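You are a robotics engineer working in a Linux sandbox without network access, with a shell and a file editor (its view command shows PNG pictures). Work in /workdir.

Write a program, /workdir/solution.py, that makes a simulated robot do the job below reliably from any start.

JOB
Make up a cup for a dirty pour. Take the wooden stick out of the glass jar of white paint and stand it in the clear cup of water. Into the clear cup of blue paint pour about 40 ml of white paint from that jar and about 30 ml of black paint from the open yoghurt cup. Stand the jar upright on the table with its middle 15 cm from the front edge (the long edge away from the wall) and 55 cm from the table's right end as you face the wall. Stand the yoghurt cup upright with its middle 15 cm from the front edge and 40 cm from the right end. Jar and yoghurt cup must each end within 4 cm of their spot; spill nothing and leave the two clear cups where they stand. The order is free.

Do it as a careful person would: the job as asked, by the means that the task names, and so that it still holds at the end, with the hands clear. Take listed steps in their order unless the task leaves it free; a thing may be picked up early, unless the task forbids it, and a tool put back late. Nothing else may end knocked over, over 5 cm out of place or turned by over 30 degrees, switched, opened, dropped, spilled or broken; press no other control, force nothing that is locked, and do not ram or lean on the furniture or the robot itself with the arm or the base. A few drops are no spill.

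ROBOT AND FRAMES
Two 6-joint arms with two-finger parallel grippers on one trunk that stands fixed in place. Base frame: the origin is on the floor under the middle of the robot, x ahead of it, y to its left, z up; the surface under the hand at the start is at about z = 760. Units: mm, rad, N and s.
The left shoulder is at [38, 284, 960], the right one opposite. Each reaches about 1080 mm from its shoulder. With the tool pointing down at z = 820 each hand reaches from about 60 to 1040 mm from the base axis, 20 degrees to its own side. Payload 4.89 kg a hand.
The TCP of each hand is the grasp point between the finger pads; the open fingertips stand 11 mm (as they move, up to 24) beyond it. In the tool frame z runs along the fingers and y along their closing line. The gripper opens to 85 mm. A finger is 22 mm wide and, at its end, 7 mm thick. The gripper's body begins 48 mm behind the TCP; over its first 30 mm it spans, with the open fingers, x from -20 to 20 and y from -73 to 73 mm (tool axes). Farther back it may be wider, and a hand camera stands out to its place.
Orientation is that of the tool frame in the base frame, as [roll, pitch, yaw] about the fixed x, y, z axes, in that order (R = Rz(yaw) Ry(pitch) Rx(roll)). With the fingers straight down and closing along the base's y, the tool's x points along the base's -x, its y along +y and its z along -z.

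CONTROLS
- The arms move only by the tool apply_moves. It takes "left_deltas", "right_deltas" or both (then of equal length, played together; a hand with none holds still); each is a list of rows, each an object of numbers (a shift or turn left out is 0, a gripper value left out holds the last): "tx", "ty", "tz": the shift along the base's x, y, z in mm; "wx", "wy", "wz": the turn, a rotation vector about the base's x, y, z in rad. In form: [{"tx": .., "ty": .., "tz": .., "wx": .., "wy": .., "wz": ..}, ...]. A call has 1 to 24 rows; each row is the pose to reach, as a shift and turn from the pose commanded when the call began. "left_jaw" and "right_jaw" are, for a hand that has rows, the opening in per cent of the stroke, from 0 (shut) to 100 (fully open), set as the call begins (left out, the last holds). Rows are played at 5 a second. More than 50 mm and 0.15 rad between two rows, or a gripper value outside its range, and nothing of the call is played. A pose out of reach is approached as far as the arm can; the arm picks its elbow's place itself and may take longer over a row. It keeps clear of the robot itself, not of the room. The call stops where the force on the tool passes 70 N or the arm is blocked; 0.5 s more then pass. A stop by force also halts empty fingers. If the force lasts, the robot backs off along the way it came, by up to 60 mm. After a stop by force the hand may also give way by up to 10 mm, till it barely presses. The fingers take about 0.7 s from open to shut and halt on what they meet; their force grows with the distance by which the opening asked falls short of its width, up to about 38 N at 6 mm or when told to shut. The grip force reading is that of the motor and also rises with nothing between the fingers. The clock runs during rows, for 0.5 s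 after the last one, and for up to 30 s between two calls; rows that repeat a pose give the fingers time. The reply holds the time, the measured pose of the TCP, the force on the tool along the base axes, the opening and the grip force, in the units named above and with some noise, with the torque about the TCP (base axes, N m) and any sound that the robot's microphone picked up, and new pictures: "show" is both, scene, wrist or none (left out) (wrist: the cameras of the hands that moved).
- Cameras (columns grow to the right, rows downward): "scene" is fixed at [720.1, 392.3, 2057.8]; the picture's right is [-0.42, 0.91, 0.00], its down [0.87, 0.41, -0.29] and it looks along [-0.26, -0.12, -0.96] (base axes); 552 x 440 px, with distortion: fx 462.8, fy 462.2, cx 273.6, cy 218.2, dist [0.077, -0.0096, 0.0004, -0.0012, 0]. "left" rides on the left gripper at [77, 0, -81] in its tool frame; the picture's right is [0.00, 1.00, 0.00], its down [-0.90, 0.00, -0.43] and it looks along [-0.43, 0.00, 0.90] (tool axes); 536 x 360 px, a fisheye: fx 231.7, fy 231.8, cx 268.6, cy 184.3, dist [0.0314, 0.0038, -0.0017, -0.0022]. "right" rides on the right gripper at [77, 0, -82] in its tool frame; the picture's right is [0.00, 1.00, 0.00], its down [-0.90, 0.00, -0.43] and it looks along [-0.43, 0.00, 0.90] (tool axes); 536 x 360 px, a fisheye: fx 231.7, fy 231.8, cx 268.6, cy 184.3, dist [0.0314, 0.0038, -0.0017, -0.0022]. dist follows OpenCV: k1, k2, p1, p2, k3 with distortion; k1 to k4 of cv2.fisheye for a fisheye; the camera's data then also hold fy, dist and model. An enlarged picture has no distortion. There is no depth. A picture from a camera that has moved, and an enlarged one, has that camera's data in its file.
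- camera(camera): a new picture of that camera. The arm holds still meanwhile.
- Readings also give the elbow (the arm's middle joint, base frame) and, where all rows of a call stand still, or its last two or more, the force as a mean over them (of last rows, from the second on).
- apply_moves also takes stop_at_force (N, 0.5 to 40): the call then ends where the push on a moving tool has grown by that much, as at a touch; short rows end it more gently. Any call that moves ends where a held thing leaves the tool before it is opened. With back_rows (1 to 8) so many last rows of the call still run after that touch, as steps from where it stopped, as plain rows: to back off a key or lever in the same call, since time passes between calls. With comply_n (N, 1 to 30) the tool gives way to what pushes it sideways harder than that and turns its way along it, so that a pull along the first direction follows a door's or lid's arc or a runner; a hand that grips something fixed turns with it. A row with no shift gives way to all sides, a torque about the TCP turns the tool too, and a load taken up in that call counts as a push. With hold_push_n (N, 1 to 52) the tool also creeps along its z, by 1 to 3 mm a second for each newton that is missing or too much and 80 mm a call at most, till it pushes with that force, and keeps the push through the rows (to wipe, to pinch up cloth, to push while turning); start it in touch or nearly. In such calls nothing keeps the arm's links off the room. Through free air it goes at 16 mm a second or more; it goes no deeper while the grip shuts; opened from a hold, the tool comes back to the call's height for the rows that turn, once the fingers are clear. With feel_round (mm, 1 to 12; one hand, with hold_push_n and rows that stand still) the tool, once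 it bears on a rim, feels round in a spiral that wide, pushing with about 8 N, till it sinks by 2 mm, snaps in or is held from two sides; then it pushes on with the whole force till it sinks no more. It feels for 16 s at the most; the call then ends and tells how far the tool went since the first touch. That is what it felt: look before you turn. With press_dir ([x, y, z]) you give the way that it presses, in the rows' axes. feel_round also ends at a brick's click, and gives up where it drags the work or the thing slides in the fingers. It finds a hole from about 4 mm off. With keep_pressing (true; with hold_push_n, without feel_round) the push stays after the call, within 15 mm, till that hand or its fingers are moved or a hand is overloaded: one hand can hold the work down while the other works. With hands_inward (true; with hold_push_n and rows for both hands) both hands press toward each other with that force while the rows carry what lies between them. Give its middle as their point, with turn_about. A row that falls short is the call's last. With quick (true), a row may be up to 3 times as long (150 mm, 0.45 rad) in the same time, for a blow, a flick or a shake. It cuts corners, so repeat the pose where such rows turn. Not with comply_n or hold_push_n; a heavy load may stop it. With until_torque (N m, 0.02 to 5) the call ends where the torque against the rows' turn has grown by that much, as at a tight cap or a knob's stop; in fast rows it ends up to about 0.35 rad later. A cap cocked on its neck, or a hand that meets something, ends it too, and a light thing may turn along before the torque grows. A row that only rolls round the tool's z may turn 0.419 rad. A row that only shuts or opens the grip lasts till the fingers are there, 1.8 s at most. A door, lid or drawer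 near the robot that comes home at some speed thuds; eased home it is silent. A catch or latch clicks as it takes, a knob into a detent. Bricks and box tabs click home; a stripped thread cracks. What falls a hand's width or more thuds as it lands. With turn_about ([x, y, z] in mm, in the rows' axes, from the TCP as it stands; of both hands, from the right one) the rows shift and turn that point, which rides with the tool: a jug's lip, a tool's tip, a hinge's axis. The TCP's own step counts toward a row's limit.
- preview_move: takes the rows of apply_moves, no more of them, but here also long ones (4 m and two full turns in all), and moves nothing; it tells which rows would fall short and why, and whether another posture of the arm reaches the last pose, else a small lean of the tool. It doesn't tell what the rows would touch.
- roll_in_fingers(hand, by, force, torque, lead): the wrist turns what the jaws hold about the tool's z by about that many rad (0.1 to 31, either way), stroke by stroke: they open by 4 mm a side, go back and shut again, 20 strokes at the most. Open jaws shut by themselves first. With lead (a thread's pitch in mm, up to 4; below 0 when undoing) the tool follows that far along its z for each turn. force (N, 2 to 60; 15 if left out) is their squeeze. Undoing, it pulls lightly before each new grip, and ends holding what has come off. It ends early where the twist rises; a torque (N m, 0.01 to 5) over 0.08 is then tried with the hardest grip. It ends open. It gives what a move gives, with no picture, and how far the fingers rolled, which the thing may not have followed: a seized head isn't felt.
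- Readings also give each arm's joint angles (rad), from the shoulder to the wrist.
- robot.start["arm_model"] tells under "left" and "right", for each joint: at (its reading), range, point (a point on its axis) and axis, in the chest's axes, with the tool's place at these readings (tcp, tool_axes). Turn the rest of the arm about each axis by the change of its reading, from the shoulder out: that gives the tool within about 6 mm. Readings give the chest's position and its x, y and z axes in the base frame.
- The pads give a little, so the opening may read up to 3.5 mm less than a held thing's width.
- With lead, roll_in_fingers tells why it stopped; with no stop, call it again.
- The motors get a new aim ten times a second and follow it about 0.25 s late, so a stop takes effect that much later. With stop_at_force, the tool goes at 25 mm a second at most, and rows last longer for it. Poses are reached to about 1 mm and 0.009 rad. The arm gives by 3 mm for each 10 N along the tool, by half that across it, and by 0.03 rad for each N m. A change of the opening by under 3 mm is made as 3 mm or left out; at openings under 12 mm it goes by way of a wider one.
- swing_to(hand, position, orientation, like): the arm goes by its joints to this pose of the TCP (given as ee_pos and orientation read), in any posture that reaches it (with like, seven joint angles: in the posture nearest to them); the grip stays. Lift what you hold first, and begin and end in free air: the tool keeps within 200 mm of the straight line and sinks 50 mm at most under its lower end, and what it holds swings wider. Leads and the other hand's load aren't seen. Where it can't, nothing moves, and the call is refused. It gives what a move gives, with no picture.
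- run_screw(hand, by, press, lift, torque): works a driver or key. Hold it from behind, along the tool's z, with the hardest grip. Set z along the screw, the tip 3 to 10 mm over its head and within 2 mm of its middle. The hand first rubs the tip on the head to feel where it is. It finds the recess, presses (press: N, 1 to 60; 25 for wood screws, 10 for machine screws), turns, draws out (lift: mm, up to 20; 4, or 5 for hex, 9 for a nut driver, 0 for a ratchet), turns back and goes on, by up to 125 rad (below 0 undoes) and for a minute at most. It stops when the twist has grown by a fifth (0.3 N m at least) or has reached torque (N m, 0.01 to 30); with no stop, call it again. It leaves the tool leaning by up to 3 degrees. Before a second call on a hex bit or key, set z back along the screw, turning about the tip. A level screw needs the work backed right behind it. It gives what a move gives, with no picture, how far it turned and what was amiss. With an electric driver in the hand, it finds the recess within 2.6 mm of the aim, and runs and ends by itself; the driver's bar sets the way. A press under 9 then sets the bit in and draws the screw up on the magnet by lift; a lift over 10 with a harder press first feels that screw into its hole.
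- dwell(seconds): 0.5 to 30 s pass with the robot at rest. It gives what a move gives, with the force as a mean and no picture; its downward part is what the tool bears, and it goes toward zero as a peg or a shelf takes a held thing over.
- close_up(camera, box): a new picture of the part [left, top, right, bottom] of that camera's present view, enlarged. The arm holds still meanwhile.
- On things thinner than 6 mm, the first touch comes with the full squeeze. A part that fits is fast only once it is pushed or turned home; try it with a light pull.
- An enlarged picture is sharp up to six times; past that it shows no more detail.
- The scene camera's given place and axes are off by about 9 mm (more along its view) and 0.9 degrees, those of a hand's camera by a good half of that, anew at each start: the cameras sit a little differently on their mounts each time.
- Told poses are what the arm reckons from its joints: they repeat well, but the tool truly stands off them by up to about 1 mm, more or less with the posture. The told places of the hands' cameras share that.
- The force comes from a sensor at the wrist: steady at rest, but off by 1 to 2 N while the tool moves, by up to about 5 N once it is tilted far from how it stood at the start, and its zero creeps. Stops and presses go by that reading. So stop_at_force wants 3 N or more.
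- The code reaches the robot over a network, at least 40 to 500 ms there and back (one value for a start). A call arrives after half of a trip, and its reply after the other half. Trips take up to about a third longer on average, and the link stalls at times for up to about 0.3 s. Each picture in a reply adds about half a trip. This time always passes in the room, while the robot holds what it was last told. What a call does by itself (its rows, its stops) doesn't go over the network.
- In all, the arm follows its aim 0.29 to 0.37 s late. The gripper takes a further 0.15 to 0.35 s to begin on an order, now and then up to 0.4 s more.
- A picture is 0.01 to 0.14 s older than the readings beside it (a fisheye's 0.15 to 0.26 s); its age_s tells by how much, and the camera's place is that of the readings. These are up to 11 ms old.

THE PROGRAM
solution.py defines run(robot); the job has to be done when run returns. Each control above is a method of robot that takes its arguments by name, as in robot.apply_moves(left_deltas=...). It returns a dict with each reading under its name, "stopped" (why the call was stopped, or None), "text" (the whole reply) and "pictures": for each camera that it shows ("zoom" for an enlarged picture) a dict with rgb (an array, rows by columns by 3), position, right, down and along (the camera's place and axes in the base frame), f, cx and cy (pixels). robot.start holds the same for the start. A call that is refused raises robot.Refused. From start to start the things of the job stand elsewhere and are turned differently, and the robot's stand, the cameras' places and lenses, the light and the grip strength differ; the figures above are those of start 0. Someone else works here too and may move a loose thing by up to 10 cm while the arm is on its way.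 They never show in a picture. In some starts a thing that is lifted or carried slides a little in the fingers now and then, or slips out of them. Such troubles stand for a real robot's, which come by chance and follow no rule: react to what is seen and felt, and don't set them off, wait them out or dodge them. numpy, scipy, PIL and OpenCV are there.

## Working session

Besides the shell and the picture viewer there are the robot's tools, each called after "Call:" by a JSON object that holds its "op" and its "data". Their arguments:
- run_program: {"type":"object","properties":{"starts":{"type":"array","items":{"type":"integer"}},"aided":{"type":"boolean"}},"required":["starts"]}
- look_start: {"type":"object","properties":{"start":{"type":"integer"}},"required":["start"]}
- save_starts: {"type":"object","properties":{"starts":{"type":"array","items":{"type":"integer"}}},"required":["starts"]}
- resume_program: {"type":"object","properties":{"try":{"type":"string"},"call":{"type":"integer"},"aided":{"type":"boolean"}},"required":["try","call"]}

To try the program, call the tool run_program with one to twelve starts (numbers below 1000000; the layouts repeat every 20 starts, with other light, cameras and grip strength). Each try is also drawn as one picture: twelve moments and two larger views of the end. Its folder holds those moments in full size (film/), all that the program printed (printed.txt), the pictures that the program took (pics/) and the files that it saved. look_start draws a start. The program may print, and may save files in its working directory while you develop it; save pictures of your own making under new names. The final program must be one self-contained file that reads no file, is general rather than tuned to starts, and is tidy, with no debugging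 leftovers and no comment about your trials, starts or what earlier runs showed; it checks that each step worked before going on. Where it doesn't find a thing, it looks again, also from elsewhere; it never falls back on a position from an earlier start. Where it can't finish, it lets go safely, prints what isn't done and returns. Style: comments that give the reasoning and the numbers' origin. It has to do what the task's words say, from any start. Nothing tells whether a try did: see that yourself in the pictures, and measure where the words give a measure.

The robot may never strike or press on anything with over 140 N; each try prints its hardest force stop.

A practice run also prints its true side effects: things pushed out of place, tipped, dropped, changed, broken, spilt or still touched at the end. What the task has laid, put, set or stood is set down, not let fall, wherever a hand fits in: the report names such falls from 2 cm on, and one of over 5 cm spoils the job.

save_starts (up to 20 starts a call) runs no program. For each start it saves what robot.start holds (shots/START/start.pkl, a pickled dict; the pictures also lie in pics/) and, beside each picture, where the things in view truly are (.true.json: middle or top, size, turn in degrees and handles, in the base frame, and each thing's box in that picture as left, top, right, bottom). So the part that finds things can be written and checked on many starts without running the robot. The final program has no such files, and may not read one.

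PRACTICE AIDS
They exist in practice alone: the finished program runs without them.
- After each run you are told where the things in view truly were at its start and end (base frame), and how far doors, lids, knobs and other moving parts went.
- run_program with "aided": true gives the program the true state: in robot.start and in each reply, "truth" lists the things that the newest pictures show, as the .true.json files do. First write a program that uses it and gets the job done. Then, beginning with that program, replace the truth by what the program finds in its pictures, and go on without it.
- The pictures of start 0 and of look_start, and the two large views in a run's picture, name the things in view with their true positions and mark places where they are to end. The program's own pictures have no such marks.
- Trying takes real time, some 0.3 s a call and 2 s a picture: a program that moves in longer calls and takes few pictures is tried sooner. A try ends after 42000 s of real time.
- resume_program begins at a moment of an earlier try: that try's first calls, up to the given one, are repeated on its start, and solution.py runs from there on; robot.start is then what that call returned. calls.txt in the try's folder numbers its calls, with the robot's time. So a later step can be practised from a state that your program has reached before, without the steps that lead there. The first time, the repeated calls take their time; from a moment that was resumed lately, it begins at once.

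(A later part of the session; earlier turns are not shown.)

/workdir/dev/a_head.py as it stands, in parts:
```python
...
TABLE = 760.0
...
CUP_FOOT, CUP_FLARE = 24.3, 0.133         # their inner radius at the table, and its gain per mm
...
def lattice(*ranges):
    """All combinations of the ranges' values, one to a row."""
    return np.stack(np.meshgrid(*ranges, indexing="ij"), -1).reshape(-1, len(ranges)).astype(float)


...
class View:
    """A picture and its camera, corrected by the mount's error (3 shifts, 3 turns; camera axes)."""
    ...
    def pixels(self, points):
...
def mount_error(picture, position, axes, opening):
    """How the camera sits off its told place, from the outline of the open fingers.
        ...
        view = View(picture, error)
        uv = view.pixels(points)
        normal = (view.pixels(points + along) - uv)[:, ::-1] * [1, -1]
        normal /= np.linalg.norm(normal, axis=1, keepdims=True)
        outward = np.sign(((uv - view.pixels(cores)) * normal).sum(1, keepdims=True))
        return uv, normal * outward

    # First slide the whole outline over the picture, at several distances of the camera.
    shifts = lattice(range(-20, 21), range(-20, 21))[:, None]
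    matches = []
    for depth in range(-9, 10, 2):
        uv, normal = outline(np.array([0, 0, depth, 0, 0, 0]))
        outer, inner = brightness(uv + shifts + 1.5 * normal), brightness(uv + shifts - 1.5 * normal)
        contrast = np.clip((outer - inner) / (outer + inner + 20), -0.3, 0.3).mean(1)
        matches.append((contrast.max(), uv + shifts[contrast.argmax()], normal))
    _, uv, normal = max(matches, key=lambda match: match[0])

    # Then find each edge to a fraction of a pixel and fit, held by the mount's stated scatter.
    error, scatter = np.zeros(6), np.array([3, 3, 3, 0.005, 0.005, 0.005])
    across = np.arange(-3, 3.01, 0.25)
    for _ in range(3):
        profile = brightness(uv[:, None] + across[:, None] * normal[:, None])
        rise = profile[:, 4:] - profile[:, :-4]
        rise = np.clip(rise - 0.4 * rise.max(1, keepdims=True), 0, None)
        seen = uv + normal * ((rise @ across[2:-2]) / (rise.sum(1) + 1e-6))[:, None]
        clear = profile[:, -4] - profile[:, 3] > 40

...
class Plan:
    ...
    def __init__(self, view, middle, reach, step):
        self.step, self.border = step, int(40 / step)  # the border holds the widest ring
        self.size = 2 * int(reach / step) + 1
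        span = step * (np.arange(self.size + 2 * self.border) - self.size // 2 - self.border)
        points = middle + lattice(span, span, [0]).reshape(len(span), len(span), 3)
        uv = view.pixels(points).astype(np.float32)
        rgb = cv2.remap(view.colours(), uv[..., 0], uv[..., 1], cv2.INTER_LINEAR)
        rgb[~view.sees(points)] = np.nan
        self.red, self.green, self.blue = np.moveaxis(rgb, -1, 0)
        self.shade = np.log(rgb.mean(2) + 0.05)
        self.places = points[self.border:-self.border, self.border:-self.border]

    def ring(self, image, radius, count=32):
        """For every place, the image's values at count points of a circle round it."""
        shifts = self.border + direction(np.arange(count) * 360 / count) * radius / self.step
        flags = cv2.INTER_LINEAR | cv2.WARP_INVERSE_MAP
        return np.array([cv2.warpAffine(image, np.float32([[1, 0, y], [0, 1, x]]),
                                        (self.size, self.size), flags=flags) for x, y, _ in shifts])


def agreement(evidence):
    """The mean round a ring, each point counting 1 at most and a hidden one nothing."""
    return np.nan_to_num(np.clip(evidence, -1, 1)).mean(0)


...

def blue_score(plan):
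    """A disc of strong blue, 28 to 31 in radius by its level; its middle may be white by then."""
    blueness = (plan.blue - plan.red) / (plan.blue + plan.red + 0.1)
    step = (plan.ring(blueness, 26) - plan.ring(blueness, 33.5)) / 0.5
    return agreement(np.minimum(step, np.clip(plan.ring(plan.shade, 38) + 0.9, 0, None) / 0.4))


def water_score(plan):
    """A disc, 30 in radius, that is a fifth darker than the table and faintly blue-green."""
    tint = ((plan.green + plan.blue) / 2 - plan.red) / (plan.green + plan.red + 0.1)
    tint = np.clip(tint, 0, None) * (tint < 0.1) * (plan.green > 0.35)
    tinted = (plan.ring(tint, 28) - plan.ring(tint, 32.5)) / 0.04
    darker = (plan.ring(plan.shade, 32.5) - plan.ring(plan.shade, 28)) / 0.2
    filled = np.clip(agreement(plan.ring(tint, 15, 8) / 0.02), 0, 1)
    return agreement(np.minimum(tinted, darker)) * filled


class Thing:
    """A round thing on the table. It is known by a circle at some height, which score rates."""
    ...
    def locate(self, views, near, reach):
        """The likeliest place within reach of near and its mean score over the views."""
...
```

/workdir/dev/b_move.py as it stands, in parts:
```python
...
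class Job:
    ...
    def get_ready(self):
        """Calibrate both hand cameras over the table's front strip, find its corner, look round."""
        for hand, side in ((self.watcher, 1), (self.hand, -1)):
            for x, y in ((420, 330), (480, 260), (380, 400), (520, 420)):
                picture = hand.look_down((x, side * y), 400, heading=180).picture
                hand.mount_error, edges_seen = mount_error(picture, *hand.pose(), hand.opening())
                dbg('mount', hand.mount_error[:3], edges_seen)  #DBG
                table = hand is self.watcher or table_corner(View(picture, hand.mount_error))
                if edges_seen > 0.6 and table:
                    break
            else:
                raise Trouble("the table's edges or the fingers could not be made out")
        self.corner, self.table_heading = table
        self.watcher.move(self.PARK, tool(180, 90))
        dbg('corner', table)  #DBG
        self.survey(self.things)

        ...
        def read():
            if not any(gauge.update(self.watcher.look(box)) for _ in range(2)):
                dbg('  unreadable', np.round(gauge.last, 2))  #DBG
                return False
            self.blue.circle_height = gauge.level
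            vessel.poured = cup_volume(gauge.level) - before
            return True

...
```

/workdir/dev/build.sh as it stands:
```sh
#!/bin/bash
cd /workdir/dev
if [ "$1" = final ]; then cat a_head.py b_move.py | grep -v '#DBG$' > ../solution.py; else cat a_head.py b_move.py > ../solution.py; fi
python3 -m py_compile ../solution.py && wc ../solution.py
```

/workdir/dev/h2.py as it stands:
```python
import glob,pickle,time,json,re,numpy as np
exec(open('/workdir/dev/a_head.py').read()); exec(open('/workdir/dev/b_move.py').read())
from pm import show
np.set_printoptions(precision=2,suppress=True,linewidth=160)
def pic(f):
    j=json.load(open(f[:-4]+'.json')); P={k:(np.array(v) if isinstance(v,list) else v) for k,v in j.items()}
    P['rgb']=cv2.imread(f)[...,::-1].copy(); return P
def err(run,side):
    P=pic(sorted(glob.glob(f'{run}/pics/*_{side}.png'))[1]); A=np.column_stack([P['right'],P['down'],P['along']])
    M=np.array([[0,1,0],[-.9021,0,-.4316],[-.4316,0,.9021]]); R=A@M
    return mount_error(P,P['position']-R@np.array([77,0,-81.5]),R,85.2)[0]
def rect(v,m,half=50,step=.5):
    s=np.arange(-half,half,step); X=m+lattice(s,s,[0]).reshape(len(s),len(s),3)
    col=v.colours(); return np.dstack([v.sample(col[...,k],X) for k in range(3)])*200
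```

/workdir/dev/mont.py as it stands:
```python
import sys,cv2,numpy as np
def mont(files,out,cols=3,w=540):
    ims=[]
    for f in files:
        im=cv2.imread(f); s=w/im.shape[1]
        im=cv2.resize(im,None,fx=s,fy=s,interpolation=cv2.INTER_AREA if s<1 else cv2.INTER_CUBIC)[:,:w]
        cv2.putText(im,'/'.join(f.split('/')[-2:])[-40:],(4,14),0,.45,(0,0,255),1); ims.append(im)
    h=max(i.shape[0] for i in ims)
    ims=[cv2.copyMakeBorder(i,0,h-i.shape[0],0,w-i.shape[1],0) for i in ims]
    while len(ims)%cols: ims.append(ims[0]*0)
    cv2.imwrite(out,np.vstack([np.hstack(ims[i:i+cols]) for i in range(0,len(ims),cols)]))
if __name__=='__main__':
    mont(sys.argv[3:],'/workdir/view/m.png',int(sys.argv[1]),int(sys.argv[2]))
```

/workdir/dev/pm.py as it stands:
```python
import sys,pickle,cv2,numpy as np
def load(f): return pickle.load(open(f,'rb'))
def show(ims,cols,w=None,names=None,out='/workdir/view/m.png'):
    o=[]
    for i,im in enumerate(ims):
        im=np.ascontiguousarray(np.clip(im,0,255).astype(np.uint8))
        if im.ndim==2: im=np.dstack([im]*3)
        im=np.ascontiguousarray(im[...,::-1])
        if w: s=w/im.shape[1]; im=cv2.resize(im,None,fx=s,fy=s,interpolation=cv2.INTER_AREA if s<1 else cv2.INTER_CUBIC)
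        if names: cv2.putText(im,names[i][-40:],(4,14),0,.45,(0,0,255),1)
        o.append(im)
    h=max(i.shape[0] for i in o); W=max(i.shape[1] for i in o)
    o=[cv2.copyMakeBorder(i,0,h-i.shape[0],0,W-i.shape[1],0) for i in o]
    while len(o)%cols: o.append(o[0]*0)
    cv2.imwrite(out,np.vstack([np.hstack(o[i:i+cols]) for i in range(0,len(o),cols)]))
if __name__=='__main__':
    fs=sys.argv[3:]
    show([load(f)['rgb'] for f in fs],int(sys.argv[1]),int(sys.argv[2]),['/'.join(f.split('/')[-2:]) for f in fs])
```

View /workdir/view/m.png

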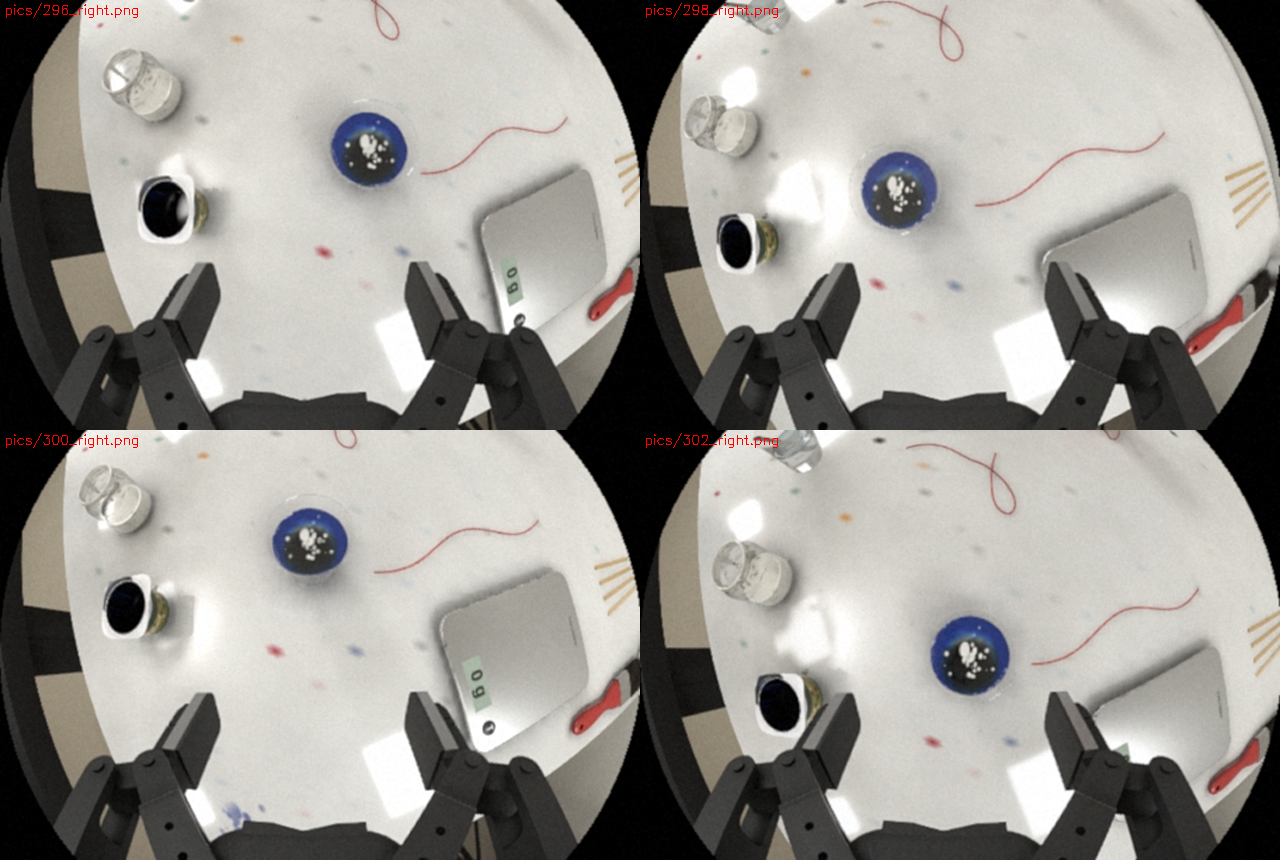

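```bash
cd /workdir/dev; python3 - <<'EOF'
s=open('a_head.py').read()
i=s.index('def blue_score'); j=s.index('def water_score')
s=s[:i]+'''def blue_score(plan):
    """A disc of strong blue, as wide as the cup is at that level, on the bright table. Its middle
    may be white or black by then."""
    radius = CUP_FOOT + CUP_FLARE * (plan.places[0, 0, 2] - TABLE)
    blueness = (plan.blue - plan.red) / (plan.blue + plan.red + 0.1)
    step = (plan.ring(blueness, radius - 2.7) - plan.ring(blueness, radius + 4.8)) / 0.5
    bright = np.clip(plan.ring(plan.shade, radius + 9) + 0.9, 0, None) / 0.4
    return agreement(np.minimum(step, bright))


'''+s[j:]
s=s.replace('int(40 / step)  # the border','int(45 / step)  # the border')
open('a_head.py','w').write(s)
EOF
cat > t21.py <<'EOF'
from h2 import *
run='/workdir/runs/012_start30'; e=err(run,'right')
for L in (47,54,60):
  T=Thing('b',blue_score,L,.35,37,81)
  for n in (296,298,300,302):
    v=View(pic(f'{run}/pics/{n}_right.png'),e); print(L,n,*T.locate([v],np.array([670,-172.]),130))
T=Thing('b',blue_score,47,.35,37,81)
for n in (205,211,216):
    v=View(pic(f'{run}/pics/{n}_right.png'),e); print(n,*T.locate([v],np.array([670,-172.]),130))
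EOF
python3 t21.py; grep -n 'here cup of blue\|ready\|still cup' ../runs/012_*/dbg.txt | cut -c9-
```

```text
47 296 [ 674.59 -167.82] 0.37768704
47 298 [ 667.13 -169.76] 0.2560962
47 300 [ 671.51 -164.27] 0.37838122
47 302 [ 670.79 -171.44] 0.46145442
54 296 [ 672.64 -169.87] 0.59478253
54 298 [ 668.56 -170.85] 0.42407703
54 300 [ 670.41 -167.75] 0.5535327
54 302 [ 670.41 -172.06] 0.6685074
60 296 [ 671.31 -170.8 ] 0.6555485
60 298 [ 669.77 -171.79] 0.47063035
60 300 [ 669.95 -170.05] 0.59236413
60 302 [ 670.46 -171.74] 0.7042168
205 [ 671.6 -168.5] 0.59180135
211 [ 671.27 -170.66] 0.7079029
216 [ 671.12 -170.24] 0.7117194
012_start17/dbg.txt:23:here cup of blue paint [-0.3 -0.1] 0.54
012_start17/dbg.txt:25:ready [ 0.2 -0.3] 0.9
012_start17/dbg.txt:26:still cup of blue paint [0. 0.] 0.9
012_start17/dbg.txt:52:here cup of blue paint [1.5 2.6] 0.69
012_start17/dbg.txt:54:ready [-0.5 -0.8] 0.66
012_start17/dbg.txt:55:still cup of blue paint [ 0.1 -0. ] 0.65
012_start18/dbg.txt:23:here cup of blue paint [-0.3 -0.9] 0.51
012_start18/dbg.txt:25:ready [ 0.2 -0.5] 0.82
012_start18/dbg.txt:26:still cup of blue paint [-0.1  0.2] 0.86
012_start18/dbg.txt:51:here cup of blue paint [0.8 1.3] 0.69
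012_start18/dbg.txt:53:ready [ 0.5 -0.6] 0.81
012_start18/dbg.txt:54:still cup of blue paint [-0.2  0.1] 0.81
012_start18/dbg.txt:69:here cup of blue paint [0.4 1.7] 0.67
012_start18/dbg.txt:71:ready [-0.1 -0.5] 0.83
012_start18/dbg.txt:72:still cup of blue paint [-0.2 -0.9] 0.82
012_start18/dbg.txt:86:here cup of blue paint [0.8 1.9] 0.69
012_start18/dbg.txt:88:ready [-0.3 -1.5] 0.82
012_start18/dbg.txt:89:still cup of blue paint [0.3 0.8] 0.81
012_start18/dbg.txt:103:here cup of blue paint [0.3 2.1] 0.68
012_start18/dbg.txt:105:ready [ 0.  -1.7] 0.81
012_start18/dbg.txt:106:still cup of blue paint [-0.5  0.6] 0.82
012_start18/dbg.txt:120:here cup of blue paint [0.5 1.7] 0.69
012_start18/dbg.txt:122:ready [ 0.  -0.8] 0.81
012_start18/dbg.txt:123:still cup of blue paint [-0. -0.] 0.83
012_start18/dbg.txt:137:here cup of blue paint [0.  1.8] 0.67
012_start18/dbg.txt:139:ready [-0.2 -1.7] 0.82
012_start18/dbg.txt:140:still cup of blue paint [0.4 0.8] 0.84
012_start24/dbg.txt:26:here cup of blue paint [-0.2  0.2] 0.54
012_start24/dbg.txt:28:ready [ 0.4 -0.9] 0.96
012_start24/dbg.txt:29:still cup of blue paint [-0.3  0.3] 0.95
012_start24/dbg.txt:53:here cup of blue paint [0.4 2.5] 0.69
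012_start24/dbg.txt:55:ready [-0.4 -1.7] 0.87
012_start24/dbg.txt:56:still cup of blue paint [ 0.  -0.3] 0.87
012_start30/dbg.txt:23:here cup of blue paint [0.6 0.2] 0.5
012_start30/dbg.txt:25:ready [ 0.3 -0.9] 0.73
012_start30/dbg.txt:26:still cup of blue paint [-0.2  0.2] 0.7
012_start30/dbg.txt:53:here cup of blue paint [1.  3.4] 0.68
012_start30/dbg.txt:55:ready [ 0.3 -2.1] 0.87
012_start30/dbg.txt:56:still cup of blue paint [-0.6 -0.3] 0.83
```

```bash
cd /workdir; grep -h mount runs/01*/dbg.txt runs/0*/printed.txt | awk '{printf "%.2f ", $NF}'; echo; python3 dev/mont.py 2 640 $(ls runs/012_start24/pics/*_left.png | sed -n 2,5p)
```

```text
1.00 0.85 1.00 1.00 0.59 0.57 0.59 0.63 0.94 1.00 1.00 1.00 1.00 1.00 1.00 0.98 0.96 1.00 1.00 1.00 1.00 0.98 1.00 1.00 1.00 1.00 1.00 
```

View /workdir/view/m.png

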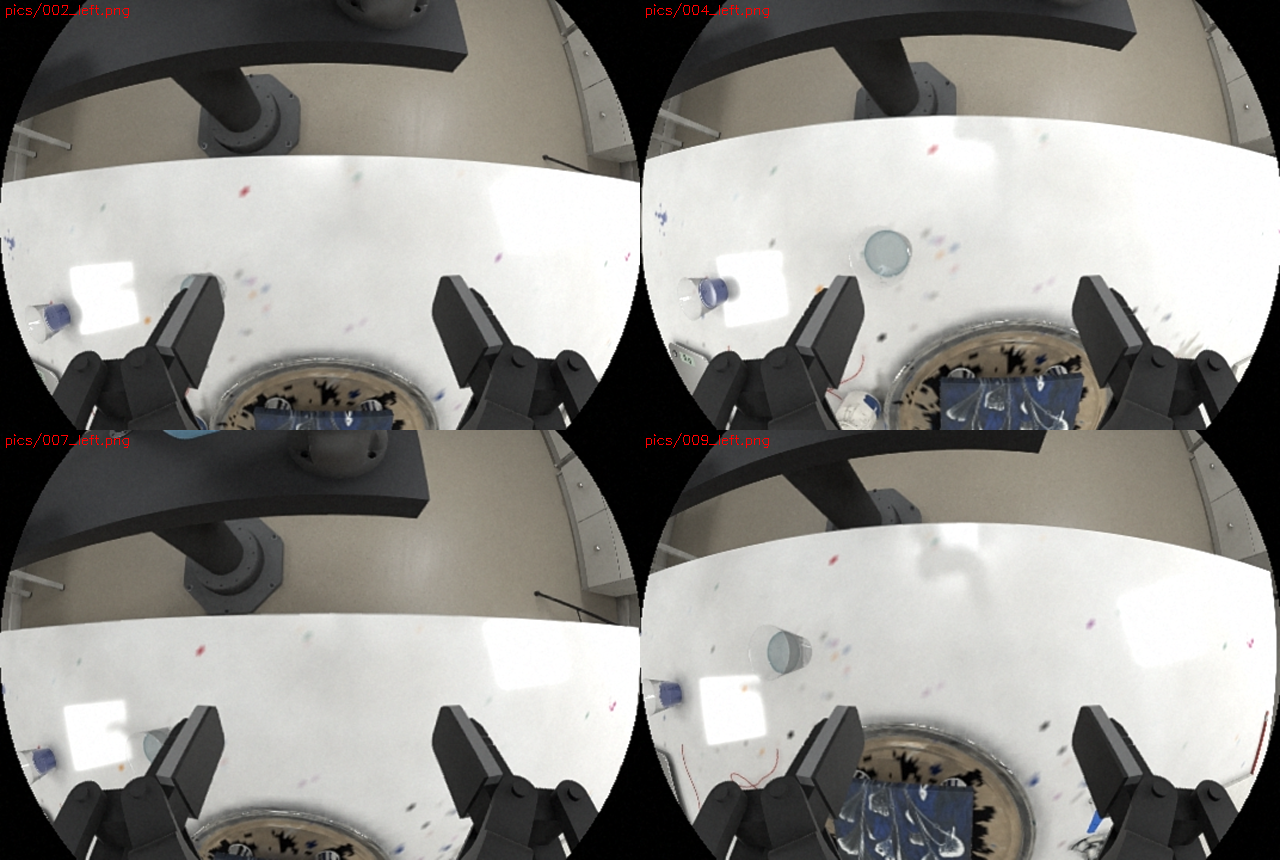

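```bash
cd /workdir/dev; cat > t22.py <<'EOF'
from h2 import *
import sys
M=np.array([[0,1,0],[-.9021,0,-.4316],[-.4316,0,.9021]])
def over(f):
    P=pic(f); A=np.column_stack([P['right'],P['down'],P['along']]); R=A@M; pos=P['position']-R@np.array([77,0,-81.5])
    e,c=mount_error(P,pos,R,85.2); print(f,e[:3],np.degrees(e[3:]),c)
    tip, half_width, thickness, gap = 10.6, 10.6, 7.0, 85.2 / 2
    edges = ([((half_width - 1.2, gap + y, tip)) for y in np.linspace(2, 5, 4)]
             + [((x, gap, tip)) for x in np.linspace(-6, 7, 8)]
             + [((-half_width, gap, tip - z)) for z in np.linspace(6, 32, 12)]
             + [((half_width, gap + thickness, tip - z)) for z in (4, 5.5, 7)])
    E=np.array(edges); E=np.vstack([E,E*[1,-1,1]])@R.T+pos
    im=cv2.resize(P['rgb'],None,fx=4,fy=4,interpolation=cv2.INTER_CUBIC)
    for ee,col in ((e,(255,0,0)),(e*0,(0,200,0))):
        for u in View(P,ee).pixels(E): cv2.circle(im,tuple(int(x) for x in (u+.5)*4-.5),2,col,-1)
    return np.hstack([im[820:1300,480:880],im[820:1300,1300:1700]])
if __name__=='__main__': show([over(f) for f in sys.argv[1:]],2)
EOF
python3 t22.py ../runs/012_start24/pics/{002,007}_left.png ../runs/012_start17/pics/002_left.png $(ls ../runs/012_start17/pics/*_right.png | sed -n 2p)
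```

```text
../runs/012_start24/pics/002_left.png [-4.78 -1.18  8.8 ] [-0.04 -0.24 -0.06] 0.5925925925925926
../runs/012_start24/pics/007_left.png [-4.79 -1.23  8.83] [-0.04 -0.22 -0.03] 0.5925925925925926
../runs/012_start17/pics/002_left.png [1.91 1.45 2.66] [0.02 0.04 0.07] 1.0
../runs/012_start17/pics/004_right.png [-1.78 -6.03  9.91] [ 0.07 -0.07 -0.09] 0.8518518518518519
```

View /workdir/view/m.png

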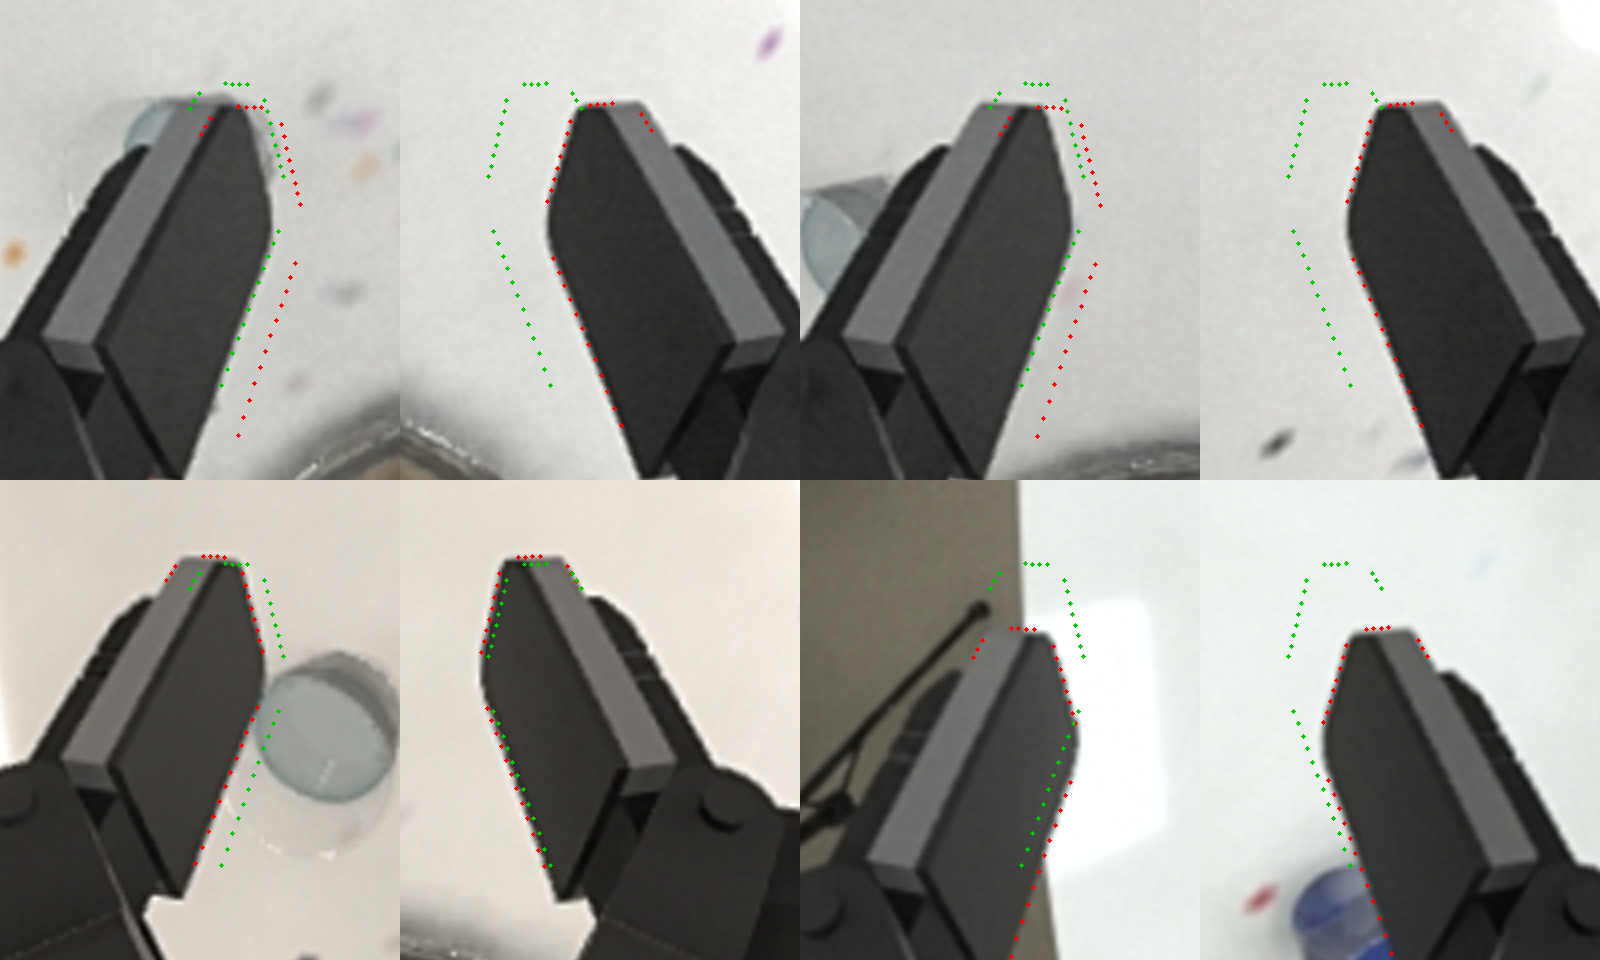

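```bash
cd /workdir/dev; python3 - <<'EOF'
s=open('a_head.py').read()
s=s.replace('lattice(range(-20, 21), range(-20, 21))[:, None]\n    matches','lattice(range(-32, 33), range(-32, 33))[:, None]\n    matches')
s=s.replace('for depth in range(-9, 10, 2):','for depth in range(-24, 25, 2):')
s=s.replace('np.array([3, 3, 3, 0.005, 0.005, 0.005])','np.array([3, 3, 6, 0.005, 0.005, 0.005])')
open('a_head.py','w').write(s)
EOF
cat > t23.py <<'EOF'
from h2 import *
M=np.array([[0,1,0],[-.9021,0,-.4316],[-.4316,0,.9021]])
for run in sorted(glob.glob('../runs/009*')+glob.glob('../runs/01*')):
  o=[]
  for side in ('left','right'):
    fs=sorted(glob.glob(f'{run}/pics/*_{side}.png'))
    if len(fs)<2: continue
    P=pic(fs[1]); A=np.column_stack([P['right'],P['down'],P['along']]); R=A@M; pos=P['position']-R@np.array([77,0,-81.5])
    t=time.time(); e,c=mount_error(P,pos,R,85.2); o.append(f'{e[:3]} {np.degrees(e[3:])} {c:.2f} {time.time()-t:.1f}s')
  print(run[8:],*o)
EOF
python3 t23.py; ls ../shots | wc -l
```

```text
009_start1 [ 1.41 -1.85  3.26] [0.09 0.15 0.7 ] 1.00 0.4s [-1.99  4.11 -1.12] [-0.02 -0.03  0.23] 0.93 0.5s
009_start11 [ -2.2    0.02 -12.13] [0.06 0.02 0.11] 1.00 0.4s [ 0.51 -1.58  1.92] [0.1  0.06 0.16] 1.00 0.4s
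009_start16 [-2.4   5.69 -4.7 ] [ 0.03 -0.04  0.01] 1.00 0.4s [-6.33  0.57  5.27] [0.06 0.06 0.35] 0.94 0.4s
009_start19 [ 2.63  6.65 -4.1 ] [ 0.02  0.06 -0.  ] 1.00 0.5s [ 3.19  2.22 -3.67] [-0.    0.18 -0.24] 0.94 0.4s
009_start2 [1.8  3.25 6.65] [0.04 0.61 0.43] 0.98 0.4s [-3.71  1.2  -3.9 ] [ 0.05 -0.02 -0.  ] 1.00 0.5s
009_start3 [-3.2  -0.48 -1.89] [ 0.08 -0.01  0.45] 1.00 0.5s [ 2.67 -0.14 -0.93] [0.02 0.18 0.36] 0.91 0.4s
009_start5 [-1.51 -0.2  -7.82] [ 0.05 -0.14 -0.25] 1.00 0.4s [-2.98  1.71  4.42] [-0.01 -0.03 -0.01] 0.87 0.4s
009_start8 [-0.26  1.03 -4.7 ] [-0.02 -0.01  0.33] 1.00 0.4s [ 5.    2.91 -4.81] [-0.01  0.07 -0.23] 0.83 0.4s
010_start10 [-2.6  -2.27 -7.13] [ 0.06 -0.02 -0.1 ] 1.00 0.4s [ 1.4   2.84 -1.89] [0.02 0.01 0.25] 1.00 0.4s
010_start6 [-4.86 -0.03 -7.52] [ 0.03 -0.09 -0.28] 1.00 0.4s [-2.16  1.39 -5.33] [0.04 0.   0.05] 1.00 0.4s
010_start7 [ 1.76 -2.7  11.45] [ 0.11 -0.02 -0.08] 0.98 0.4s [ 5.29  1.15 -8.99] [0.02 0.08 0.01] 0.96 0.4s
010_start9 [ 0.97  0.05 -2.69] [ 0.1  -0.04 -0.07] 1.00 0.4s [ 3.9   2.56 -4.49] [0.06 0.04 0.04] 1.00 0.3s
011_start12 [-0.21  4.62  8.29] [ 0.04 -0.05  0.09] 1.00 0.4s [-1.16 -2.58 -1.27] [ 0.09 -0.03 -0.3 ] 1.00 0.4s
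011_start13 [ 1.22  3.83 -8.15] [ 0.03  0.01 -0.12] 0.98 0.3s [ 2.07 -2.56 -2.12] [ 0.09 -0.   -0.33] 1.00 0.4s
011_start14 [3.01 0.13 3.89] [0.11 0.15 0.41] 1.00 0.4s [ 0.94 -0.76  2.68] [0.19 0.05 0.21] 1.00 0.3s
011_start15 [5.68 0.59 8.47] [0.03 0.18 0.37] 1.00 0.4s [ 1.7  4.9 -1.1] [0.07 0.04 0.01] 1.00 0.4s
012_start17 [1.91 1.44 2.67] [0.02 0.04 0.07] 1.00 0.3s [-1.79 -6.04  9.93] [ 0.06 -0.07 -0.09] 0.85 0.4s
012_start18 [ 1.84 -1.65 -5.84] [0.11 0.21 0.23] 1.00 0.4s [ 0.15 -2.77 -1.43] [0.11 0.07 0.53] 1.00 0.3s
012_start24 [-3.16  0.62 13.95] [-0.   -0.09 -0.4 ] 0.96 0.4s [ 1.94 -2.68 -6.85] [ 0.08  0.   -0.06] 0.94 0.4s
012_start30 [-4.58 -3.08  9.88] [ 0.1  -0.06  0.07] 1.00 0.3s [ 4.39  3.35 -1.42] [0.02 0.09 0.39] 1.00 0.4s
20
```

```bash
cd /workdir/dev; sed -i 's/if edges_seen > 0.6 and table:/if edges_seen > 0.7 and table:  # a fit to one finger alone gives 0.6/' b_move.py; ./build.sh; cp a_head.py a_head.v3; cp b_move.py b_move.v3
```

```text
 1088  6643 55229 ../solution.py
```

Call:
{"op": "run_program", "data": {"starts": [20,21,22,38]}}

```text
start 20: the program ran to its end; ended at 330 s after 273 calls; force stops 0; side effects: none; picture: runs/013_start20/film.png
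truly, at the start (base frame, mm): stir stick middle [741.0, 80.0, 824.0], turned -99.0 degrees; mixing cup middle [494.0, 199.0, 801.0], turned 76.0 degrees; paint jar middle [743.0, 89.0, 802.0], turned -90.0 degrees; cup of blue middle [519.0, -296.0, 801.0], turned 169.0 degrees; table front strip top [415.0, 300.0, 760.0], turned -90.0 degrees; yoghurt cup middle [872.0, 52.0, 788.0], turned -90.0 degrees; small riser cup middle [676.0, 255.0, 780.0], turned -90.0 degrees; small riser cup middle [679.0, 403.0, 780.0], turned -90.0 degrees; flower painting middle [781.0, 327.0, 805.0], turned -91.0 degrees; kitchen scale tare button middle [744.0, -415.0, 779.0], slid to -0.0 (shut 0.0, open 2.0); round drip tray middle [775.0, 331.0, 770.0], turned -90.0 degrees; spare string middle [815.0, -203.0, 761.0]
truly, at the end (base frame, mm): stir stick middle [493.0, 180.0, 822.0], turned -101.0 degrees; mixing cup middle [494.0, 199.0, 801.0], turned 76.0 degrees; paint jar middle [431.0, -3.0, 802.0], turned -65.0 degrees; cup of blue middle [519.0, -296.0, 801.0], turned 169.0 degrees; table front strip top [415.0, 300.0, 760.0], turned -90.0 degrees; yoghurt cup middle [431.0, -150.0, 788.0], turned -72.0 degrees; pulling string middle [709.0, 30.0, 761.0]
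truly, parts that move: kitchen scale tare button slides from 0 (shut) to 2 (open) mm: -0 at the start, -0 to -0 on the way, -0 at the end
The jar: it slipped out of the fingers.
Done: 42 ml of 40 poured from the jar, which stands 1 mm from its spot.
Done: 30 ml of 30 poured from the yoghurt cup, which stands 2 mm from its spot.

start 21: the program ran to its end; ended at 304 s after 271 calls; force stops 0; side effects: none; picture: runs/013_start21/film.png
truly, at the start (base frame, mm): stir stick middle [791.0, 130.0, 824.0], turned -99.0 degrees; mixing cup middle [512.0, 219.0, 801.0], turned 51.0 degrees; paint jar middle [793.0, 139.0, 802.0], turned -90.0 degrees; cup of blue middle [590.0, -260.0, 801.0], turned 68.0 degrees; table front strip top [465.0, 350.0, 760.0], turned -90.0 degrees; yoghurt cup middle [922.0, 102.0, 788.0], turned -90.0 degrees; small riser cup middle [726.0, 305.0, 780.0], turned -90.0 degrees; pulling string middle [759.0, 80.0, 761.0]; small riser cup middle [729.0, 453.0, 780.0], turned -90.0 degrees; flower painting middle [831.0, 377.0, 805.0], turned -91.0 degrees
truly, at the end (base frame, mm): stir stick middle [507.0, 201.0, 822.0], turned -99.0 degrees; mixing cup middle [512.0, 219.0, 801.0], turned 51.0 degrees; paint jar middle [474.0, 51.0, 802.0], turned -70.0 degrees; cup of blue middle [590.0, -260.0, 801.0], turned 68.0 degrees; table front strip top [465.0, 350.0, 760.0], turned -90.0 degrees; yoghurt cup middle [476.0, -99.0, 788.0], turned -73.0 degrees; pulling string middle [759.0, 80.0, 761.0]
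truly, parts that move: kitchen scale tare button slides from 0 (shut) to 2 (open) mm: -0 at the start, -0 to -0 on the way, -0 at the end
Done: 41 ml of 40 poured from the jar, which stands 2 mm from its spot.
Done: 32 ml of 30 poured from the yoghurt cup, which stands 1 mm from its spot.

start 22: the program ran to its end; ended at 375 s after 249 calls; force stops 0; side effects: none; picture: runs/013_start22/film.png
truly, at the start (base frame, mm): stir stick middle [791.0, 80.0, 824.0], turned -99.0 degrees; mixing cup middle [542.0, 193.0, 801.0], turned 113.0 degrees; paint jar middle [793.0, 89.0, 802.0], turned -90.0 degrees; cup of blue middle [602.0, -326.0, 801.0], turned 51.0 degrees; table front strip top [465.0, 300.0, 760.0], turned -90.0 degrees; yoghurt cup middle [922.0, 52.0, 788.0], turned -90.0 degrees; small riser cup middle [726.0, 255.0, 780.0], turned -90.0 degrees; kitchen scale tare button middle [794.0, -415.0, 779.0], slid to -0.0 (shut 0.0, open 2.0); spare string middle [865.0, -203.0, 761.0]; pulling string middle [759.0, 30.0, 761.0]
truly, at the end (base frame, mm): stir stick middle [539.0, 174.0, 822.0], turned -98.0 degrees; mixing cup middle [542.0, 193.0, 801.0], turned 113.0 degrees; paint jar middle [476.0, -4.0, 802.0], turned -69.0 degrees; cup of blue middle [602.0, -326.0, 801.0], turned 51.0 degrees; table front strip top [465.0, 300.0, 760.0], turned -90.0 degrees; yoghurt cup middle [477.0, -154.0, 788.0], turned -74.0 degrees; pulling string middle [759.0, 30.0, 761.0]
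truly, parts that move: kitchen scale tare button slides from 0 (shut) to 2 (open) mm: -0 at the start, -0 to -0 on the way, -0 at the end
Done: 41 ml of 40 poured from the jar, which stands 1 mm from its spot.
Done: 32 ml of 30 poured from the yoghurt cup, which stands 0 mm from its spot.

start 38: the program ran to its end; ended at 287 s after 266 calls; force stops 0; side effects: none; picture: runs/013_start38/film.png
truly, at the start (base frame, mm): stir stick middle [841.0, 80.0, 824.0], turned -99.0 degrees; mixing cup middle [602.0, 173.0, 801.0], turned -98.0 degrees; paint jar middle [843.0, 89.0, 802.0], turned -90.0 degrees; cup of blue middle [655.0, -215.0, 801.0], turned 80.0 degrees; table front strip top [515.0, 300.0, 760.0], turned -90.0 degrees; yoghurt cup middle [972.0, 52.0, 788.0], turned -90.0 degrees; small riser cup middle [776.0, 255.0, 780.0], turned -90.0 degrees; small riser cup middle [779.0, 403.0, 780.0], turned -90.0 degrees; flower painting middle [881.0, 327.0, 805.0], turned -91.0 degrees; kitchen scale tare button middle [844.0, -415.0, 779.0], slid to -0.0 (shut 0.0, open 2.0)
truly, at the end (base frame, mm): stir stick middle [599.0, 155.0, 822.0], turned -100.0 degrees; mixing cup middle [602.0, 173.0, 801.0], turned -98.0 degrees; paint jar middle [526.0, -2.0, 802.0], turned -69.0 degrees; cup of blue middle [655.0, -215.0, 801.0], turned 80.0 degrees; table front strip top [515.0, 300.0, 760.0], turned -90.0 degrees; yoghurt cup middle [526.0, -152.0, 788.0], turned -73.0 degrees; pulling string middle [809.0, 30.0, 761.0]
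truly, parts that move: kitchen scale tare button slides from 0 (shut) to 2 (open) mm: -0 at the start, -0 to -0 on the way, -0 at the end
Done: 39 ml of 40 poured from the jar, which stands 2 mm from its spot.
Done: 31 ml of 30 poured from the yoghurt cup, which stands 1 mm from its spot.
```

```bash
cd /workdir; cat runs/013_start20/dbg.txt | cut -c1-130
```

```text
mount [ 6.1  3.2 -2.9] 1.0
mount [ 2.3 -2.1  4.7] 1.0
corner 0.7686520843505859 0.9949979146321615
corner (array([ 279.4, -553.6,  760. ]), np.float64(0.0))
survey [('cup of blue paint', array([ 516.8, -296.4]), 0.81), ('cup of water', array([492.3, 198.1]), 0.92), ('jar', array([740.9,
close cup of water [492.4 198.3] 0.97
close jar [741.3  89.4] 0.89
stick [ -3.6 -21.3 262.6  58.4  46. ] 0.98
still jar [ 1.6 -0.9] 0.77
grip 1.6 35.8
here cup of water [ 1.7 -0.8] 0.96
STOP 51.7 [493.8 197.4 905.1] stopped in row 9 (right hand): the force on the tool changed by as much as was asked; the 
stick length 142.10000000000002
close cup of water [492.9 198.5] 0.7
stick [ -3.8 -32.6 258.2  55.6  46.3] 1.06
close jar [741.3  88. ] 0.95
approach (50, 49) 41.68089701734691
still jar [0.6 0.6] 0.91
at [ 0.4  0.1 -1.4] 0.57
grip 64.4 42.7
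STOP 84.7 [736.3  81.9 873.7] stopped in row 7 (right hand): the held thing left the tool; the commanded pose is now the
close cup of blue paint [ 517.4 -296.6] 0.67
close jar [739.5  85.9] 0.97
approach (50, 49) 43.033217037794785
still jar [0.7 0.3] 0.84
at [ 0.6 -0.3 -1.1] 0.57
grip 64.4 43.1
pour 65 110
hold [-1.1  0.7 -2.1] 0.6 64.0 total 0.1 -2.1 pitch 49.0
here cup of blue paint [-0.2  0.3] 0.54
hold [-0.2 -0.7 -0.4] 0.57 64.0 total -0.6 -2.5 pitch 49.5
ready [ 0.4 -0.8] 0.91
still cup of blue paint [-0.2  0.3] 0.93
gauge [0.4 0.3] 35.0 0.8
  t 170.3 tilt 69.0 ml 9.3 flow 5.8 op 64.0 [37.7  0.7  0.   0. ]
  t 171.6 tilt 70.5 ml 15.3 flow 4.6 op 64.0 [39.9  0.6  0.   0. ]
  t 172.8 tilt 72.0 ml 20.6 flow 4.4 op 64.0 [41.8  0.6  0.   0. ]
  t 174.0 tilt 73.5 ml 26.8 flow 5.2 op 64.0 [44.   0.7  0.   0. ]
  t 175.2 tilt 73.9 ml 30.5 flow 3.1 op 64.0 [45.3  0.7  0.   0. ]
  t 176.5 tilt 74.6 ml 34.3 flow 2.9 op 64.0 [46.6  0.6  0.   0. ]
  t 177.7 tilt 74.7 ml 37.5 flow 2.7 op 64.0 [47.7  0.7  0.   0. ]
  t 179.0 tilt 74.7 ml 41.7 flow 3.2 op 64.0 [49.1  0.7  0.   0. ]
  settled 49.1 41.7
approach (70, np.float64(49.54945724996081)) 154.3235854860591
hold [-0.2  0.1  0.3] 0.56 64.0 total -0.5 -2.2 pitch 49.5
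STOP 202.9 [430.2  -4.4 813.5] stopped in row 10 (right hand): the force on the tool changed by as much as was asked; the
touch True [ 0.4 -0.1 -1.4]
close jar [429.7  -2.6] 0.71
close yoghurt cup [869.2  50.4] 0.97
flats [np.float64(59.431372224139686), np.float64(57.93767590055238)] 58.684524062346036
approach (np.float64(56.684524062346036), 49) 285.90843186732656
still yoghurt cup [-0.5 -0.1] 0.99
at [ 0.4  0.9 -0.9] 0.77
grip 61.6 19.0
pour 65 110
hold [-0.1  0.3 -3.2] 0.77 61.6 total 0.2 -3.2 pitch 49
here cup of blue paint [-0.7 -0.4] 0.51
hold [-0.2 -0.2  0.1] 0.77 61.6 total -0.1 -3.2 pitch 49
ready [0.6 2.4] 0.62
still cup of blue paint [-0.2 -0.4] 0.6
gauge [-0.4 -0.3] 49.9 0.72
  t 276.9 tilt 51.0 ml 3.5 flow 1.6 op 61.6 [49.8  0.7 51.5  0.9]
  t 278.5 tilt 52.5 ml 4.1 flow 0.4 op 61.6 [49.9  0.7 51.7  0.9]
  t 280.0 tilt 54.0 ml 9.9 flow 3.9 op 61.6 [49.8  0.7 53.4  0.8]
  t 281.4 tilt 55.5 ml 12.4 flow 1.8 op 61.6 [49.9  0.6 54.2  0.8]
  t 282.9 tilt 57.0 ml 15.8 flow 2.3 op 61.6 [50.4  0.2 55.3  0.8]
  t 284.4 tilt 58.5 ml 18.4 flow 1.7 op 61.6 [63.3  0.1 56.1  0.8]
  t 285.9 tilt 60.0 ml 21.2 flow 1.9 op 61.6 [63.3  0.1 57.   0.8]
  t 287.5 tilt 61.5 ml 23.4 flow 1.4 op 61.6 [63.3  0.1 57.7  0.7]
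  t 288.9 tilt 63.0 ml 23.4 flow 0.0 op 61.6 [63.3  0.1 57.7  0.7]
  t 290.4 tilt 64.5 ml 27.6 flow 2.8 op 61.6 [62.6  0.1 59.   0.7]
  t 291.8 tilt 64.5 ml 29.9 flow 1.6 op 61.6 [63.3  0.1 59.7  0.7]
  settled 59.4 29.9
approach (70, 49) 33.022090869658484
hold [ 0.7  1.6 -0.6] 0.77 61.2 total 1.6 -3.8 pitch 49
STOP 314.1 [ 430.1 -152.7  813.2] stopped in row 10 (right hand): the force on the tool changed by as much as was asked; the
touch True [ 0.2  0.3 -0.8]
close yoghurt cup [ 429.1 -152. ] 0.91
close jar [429.4  -2.4] 0.73
```

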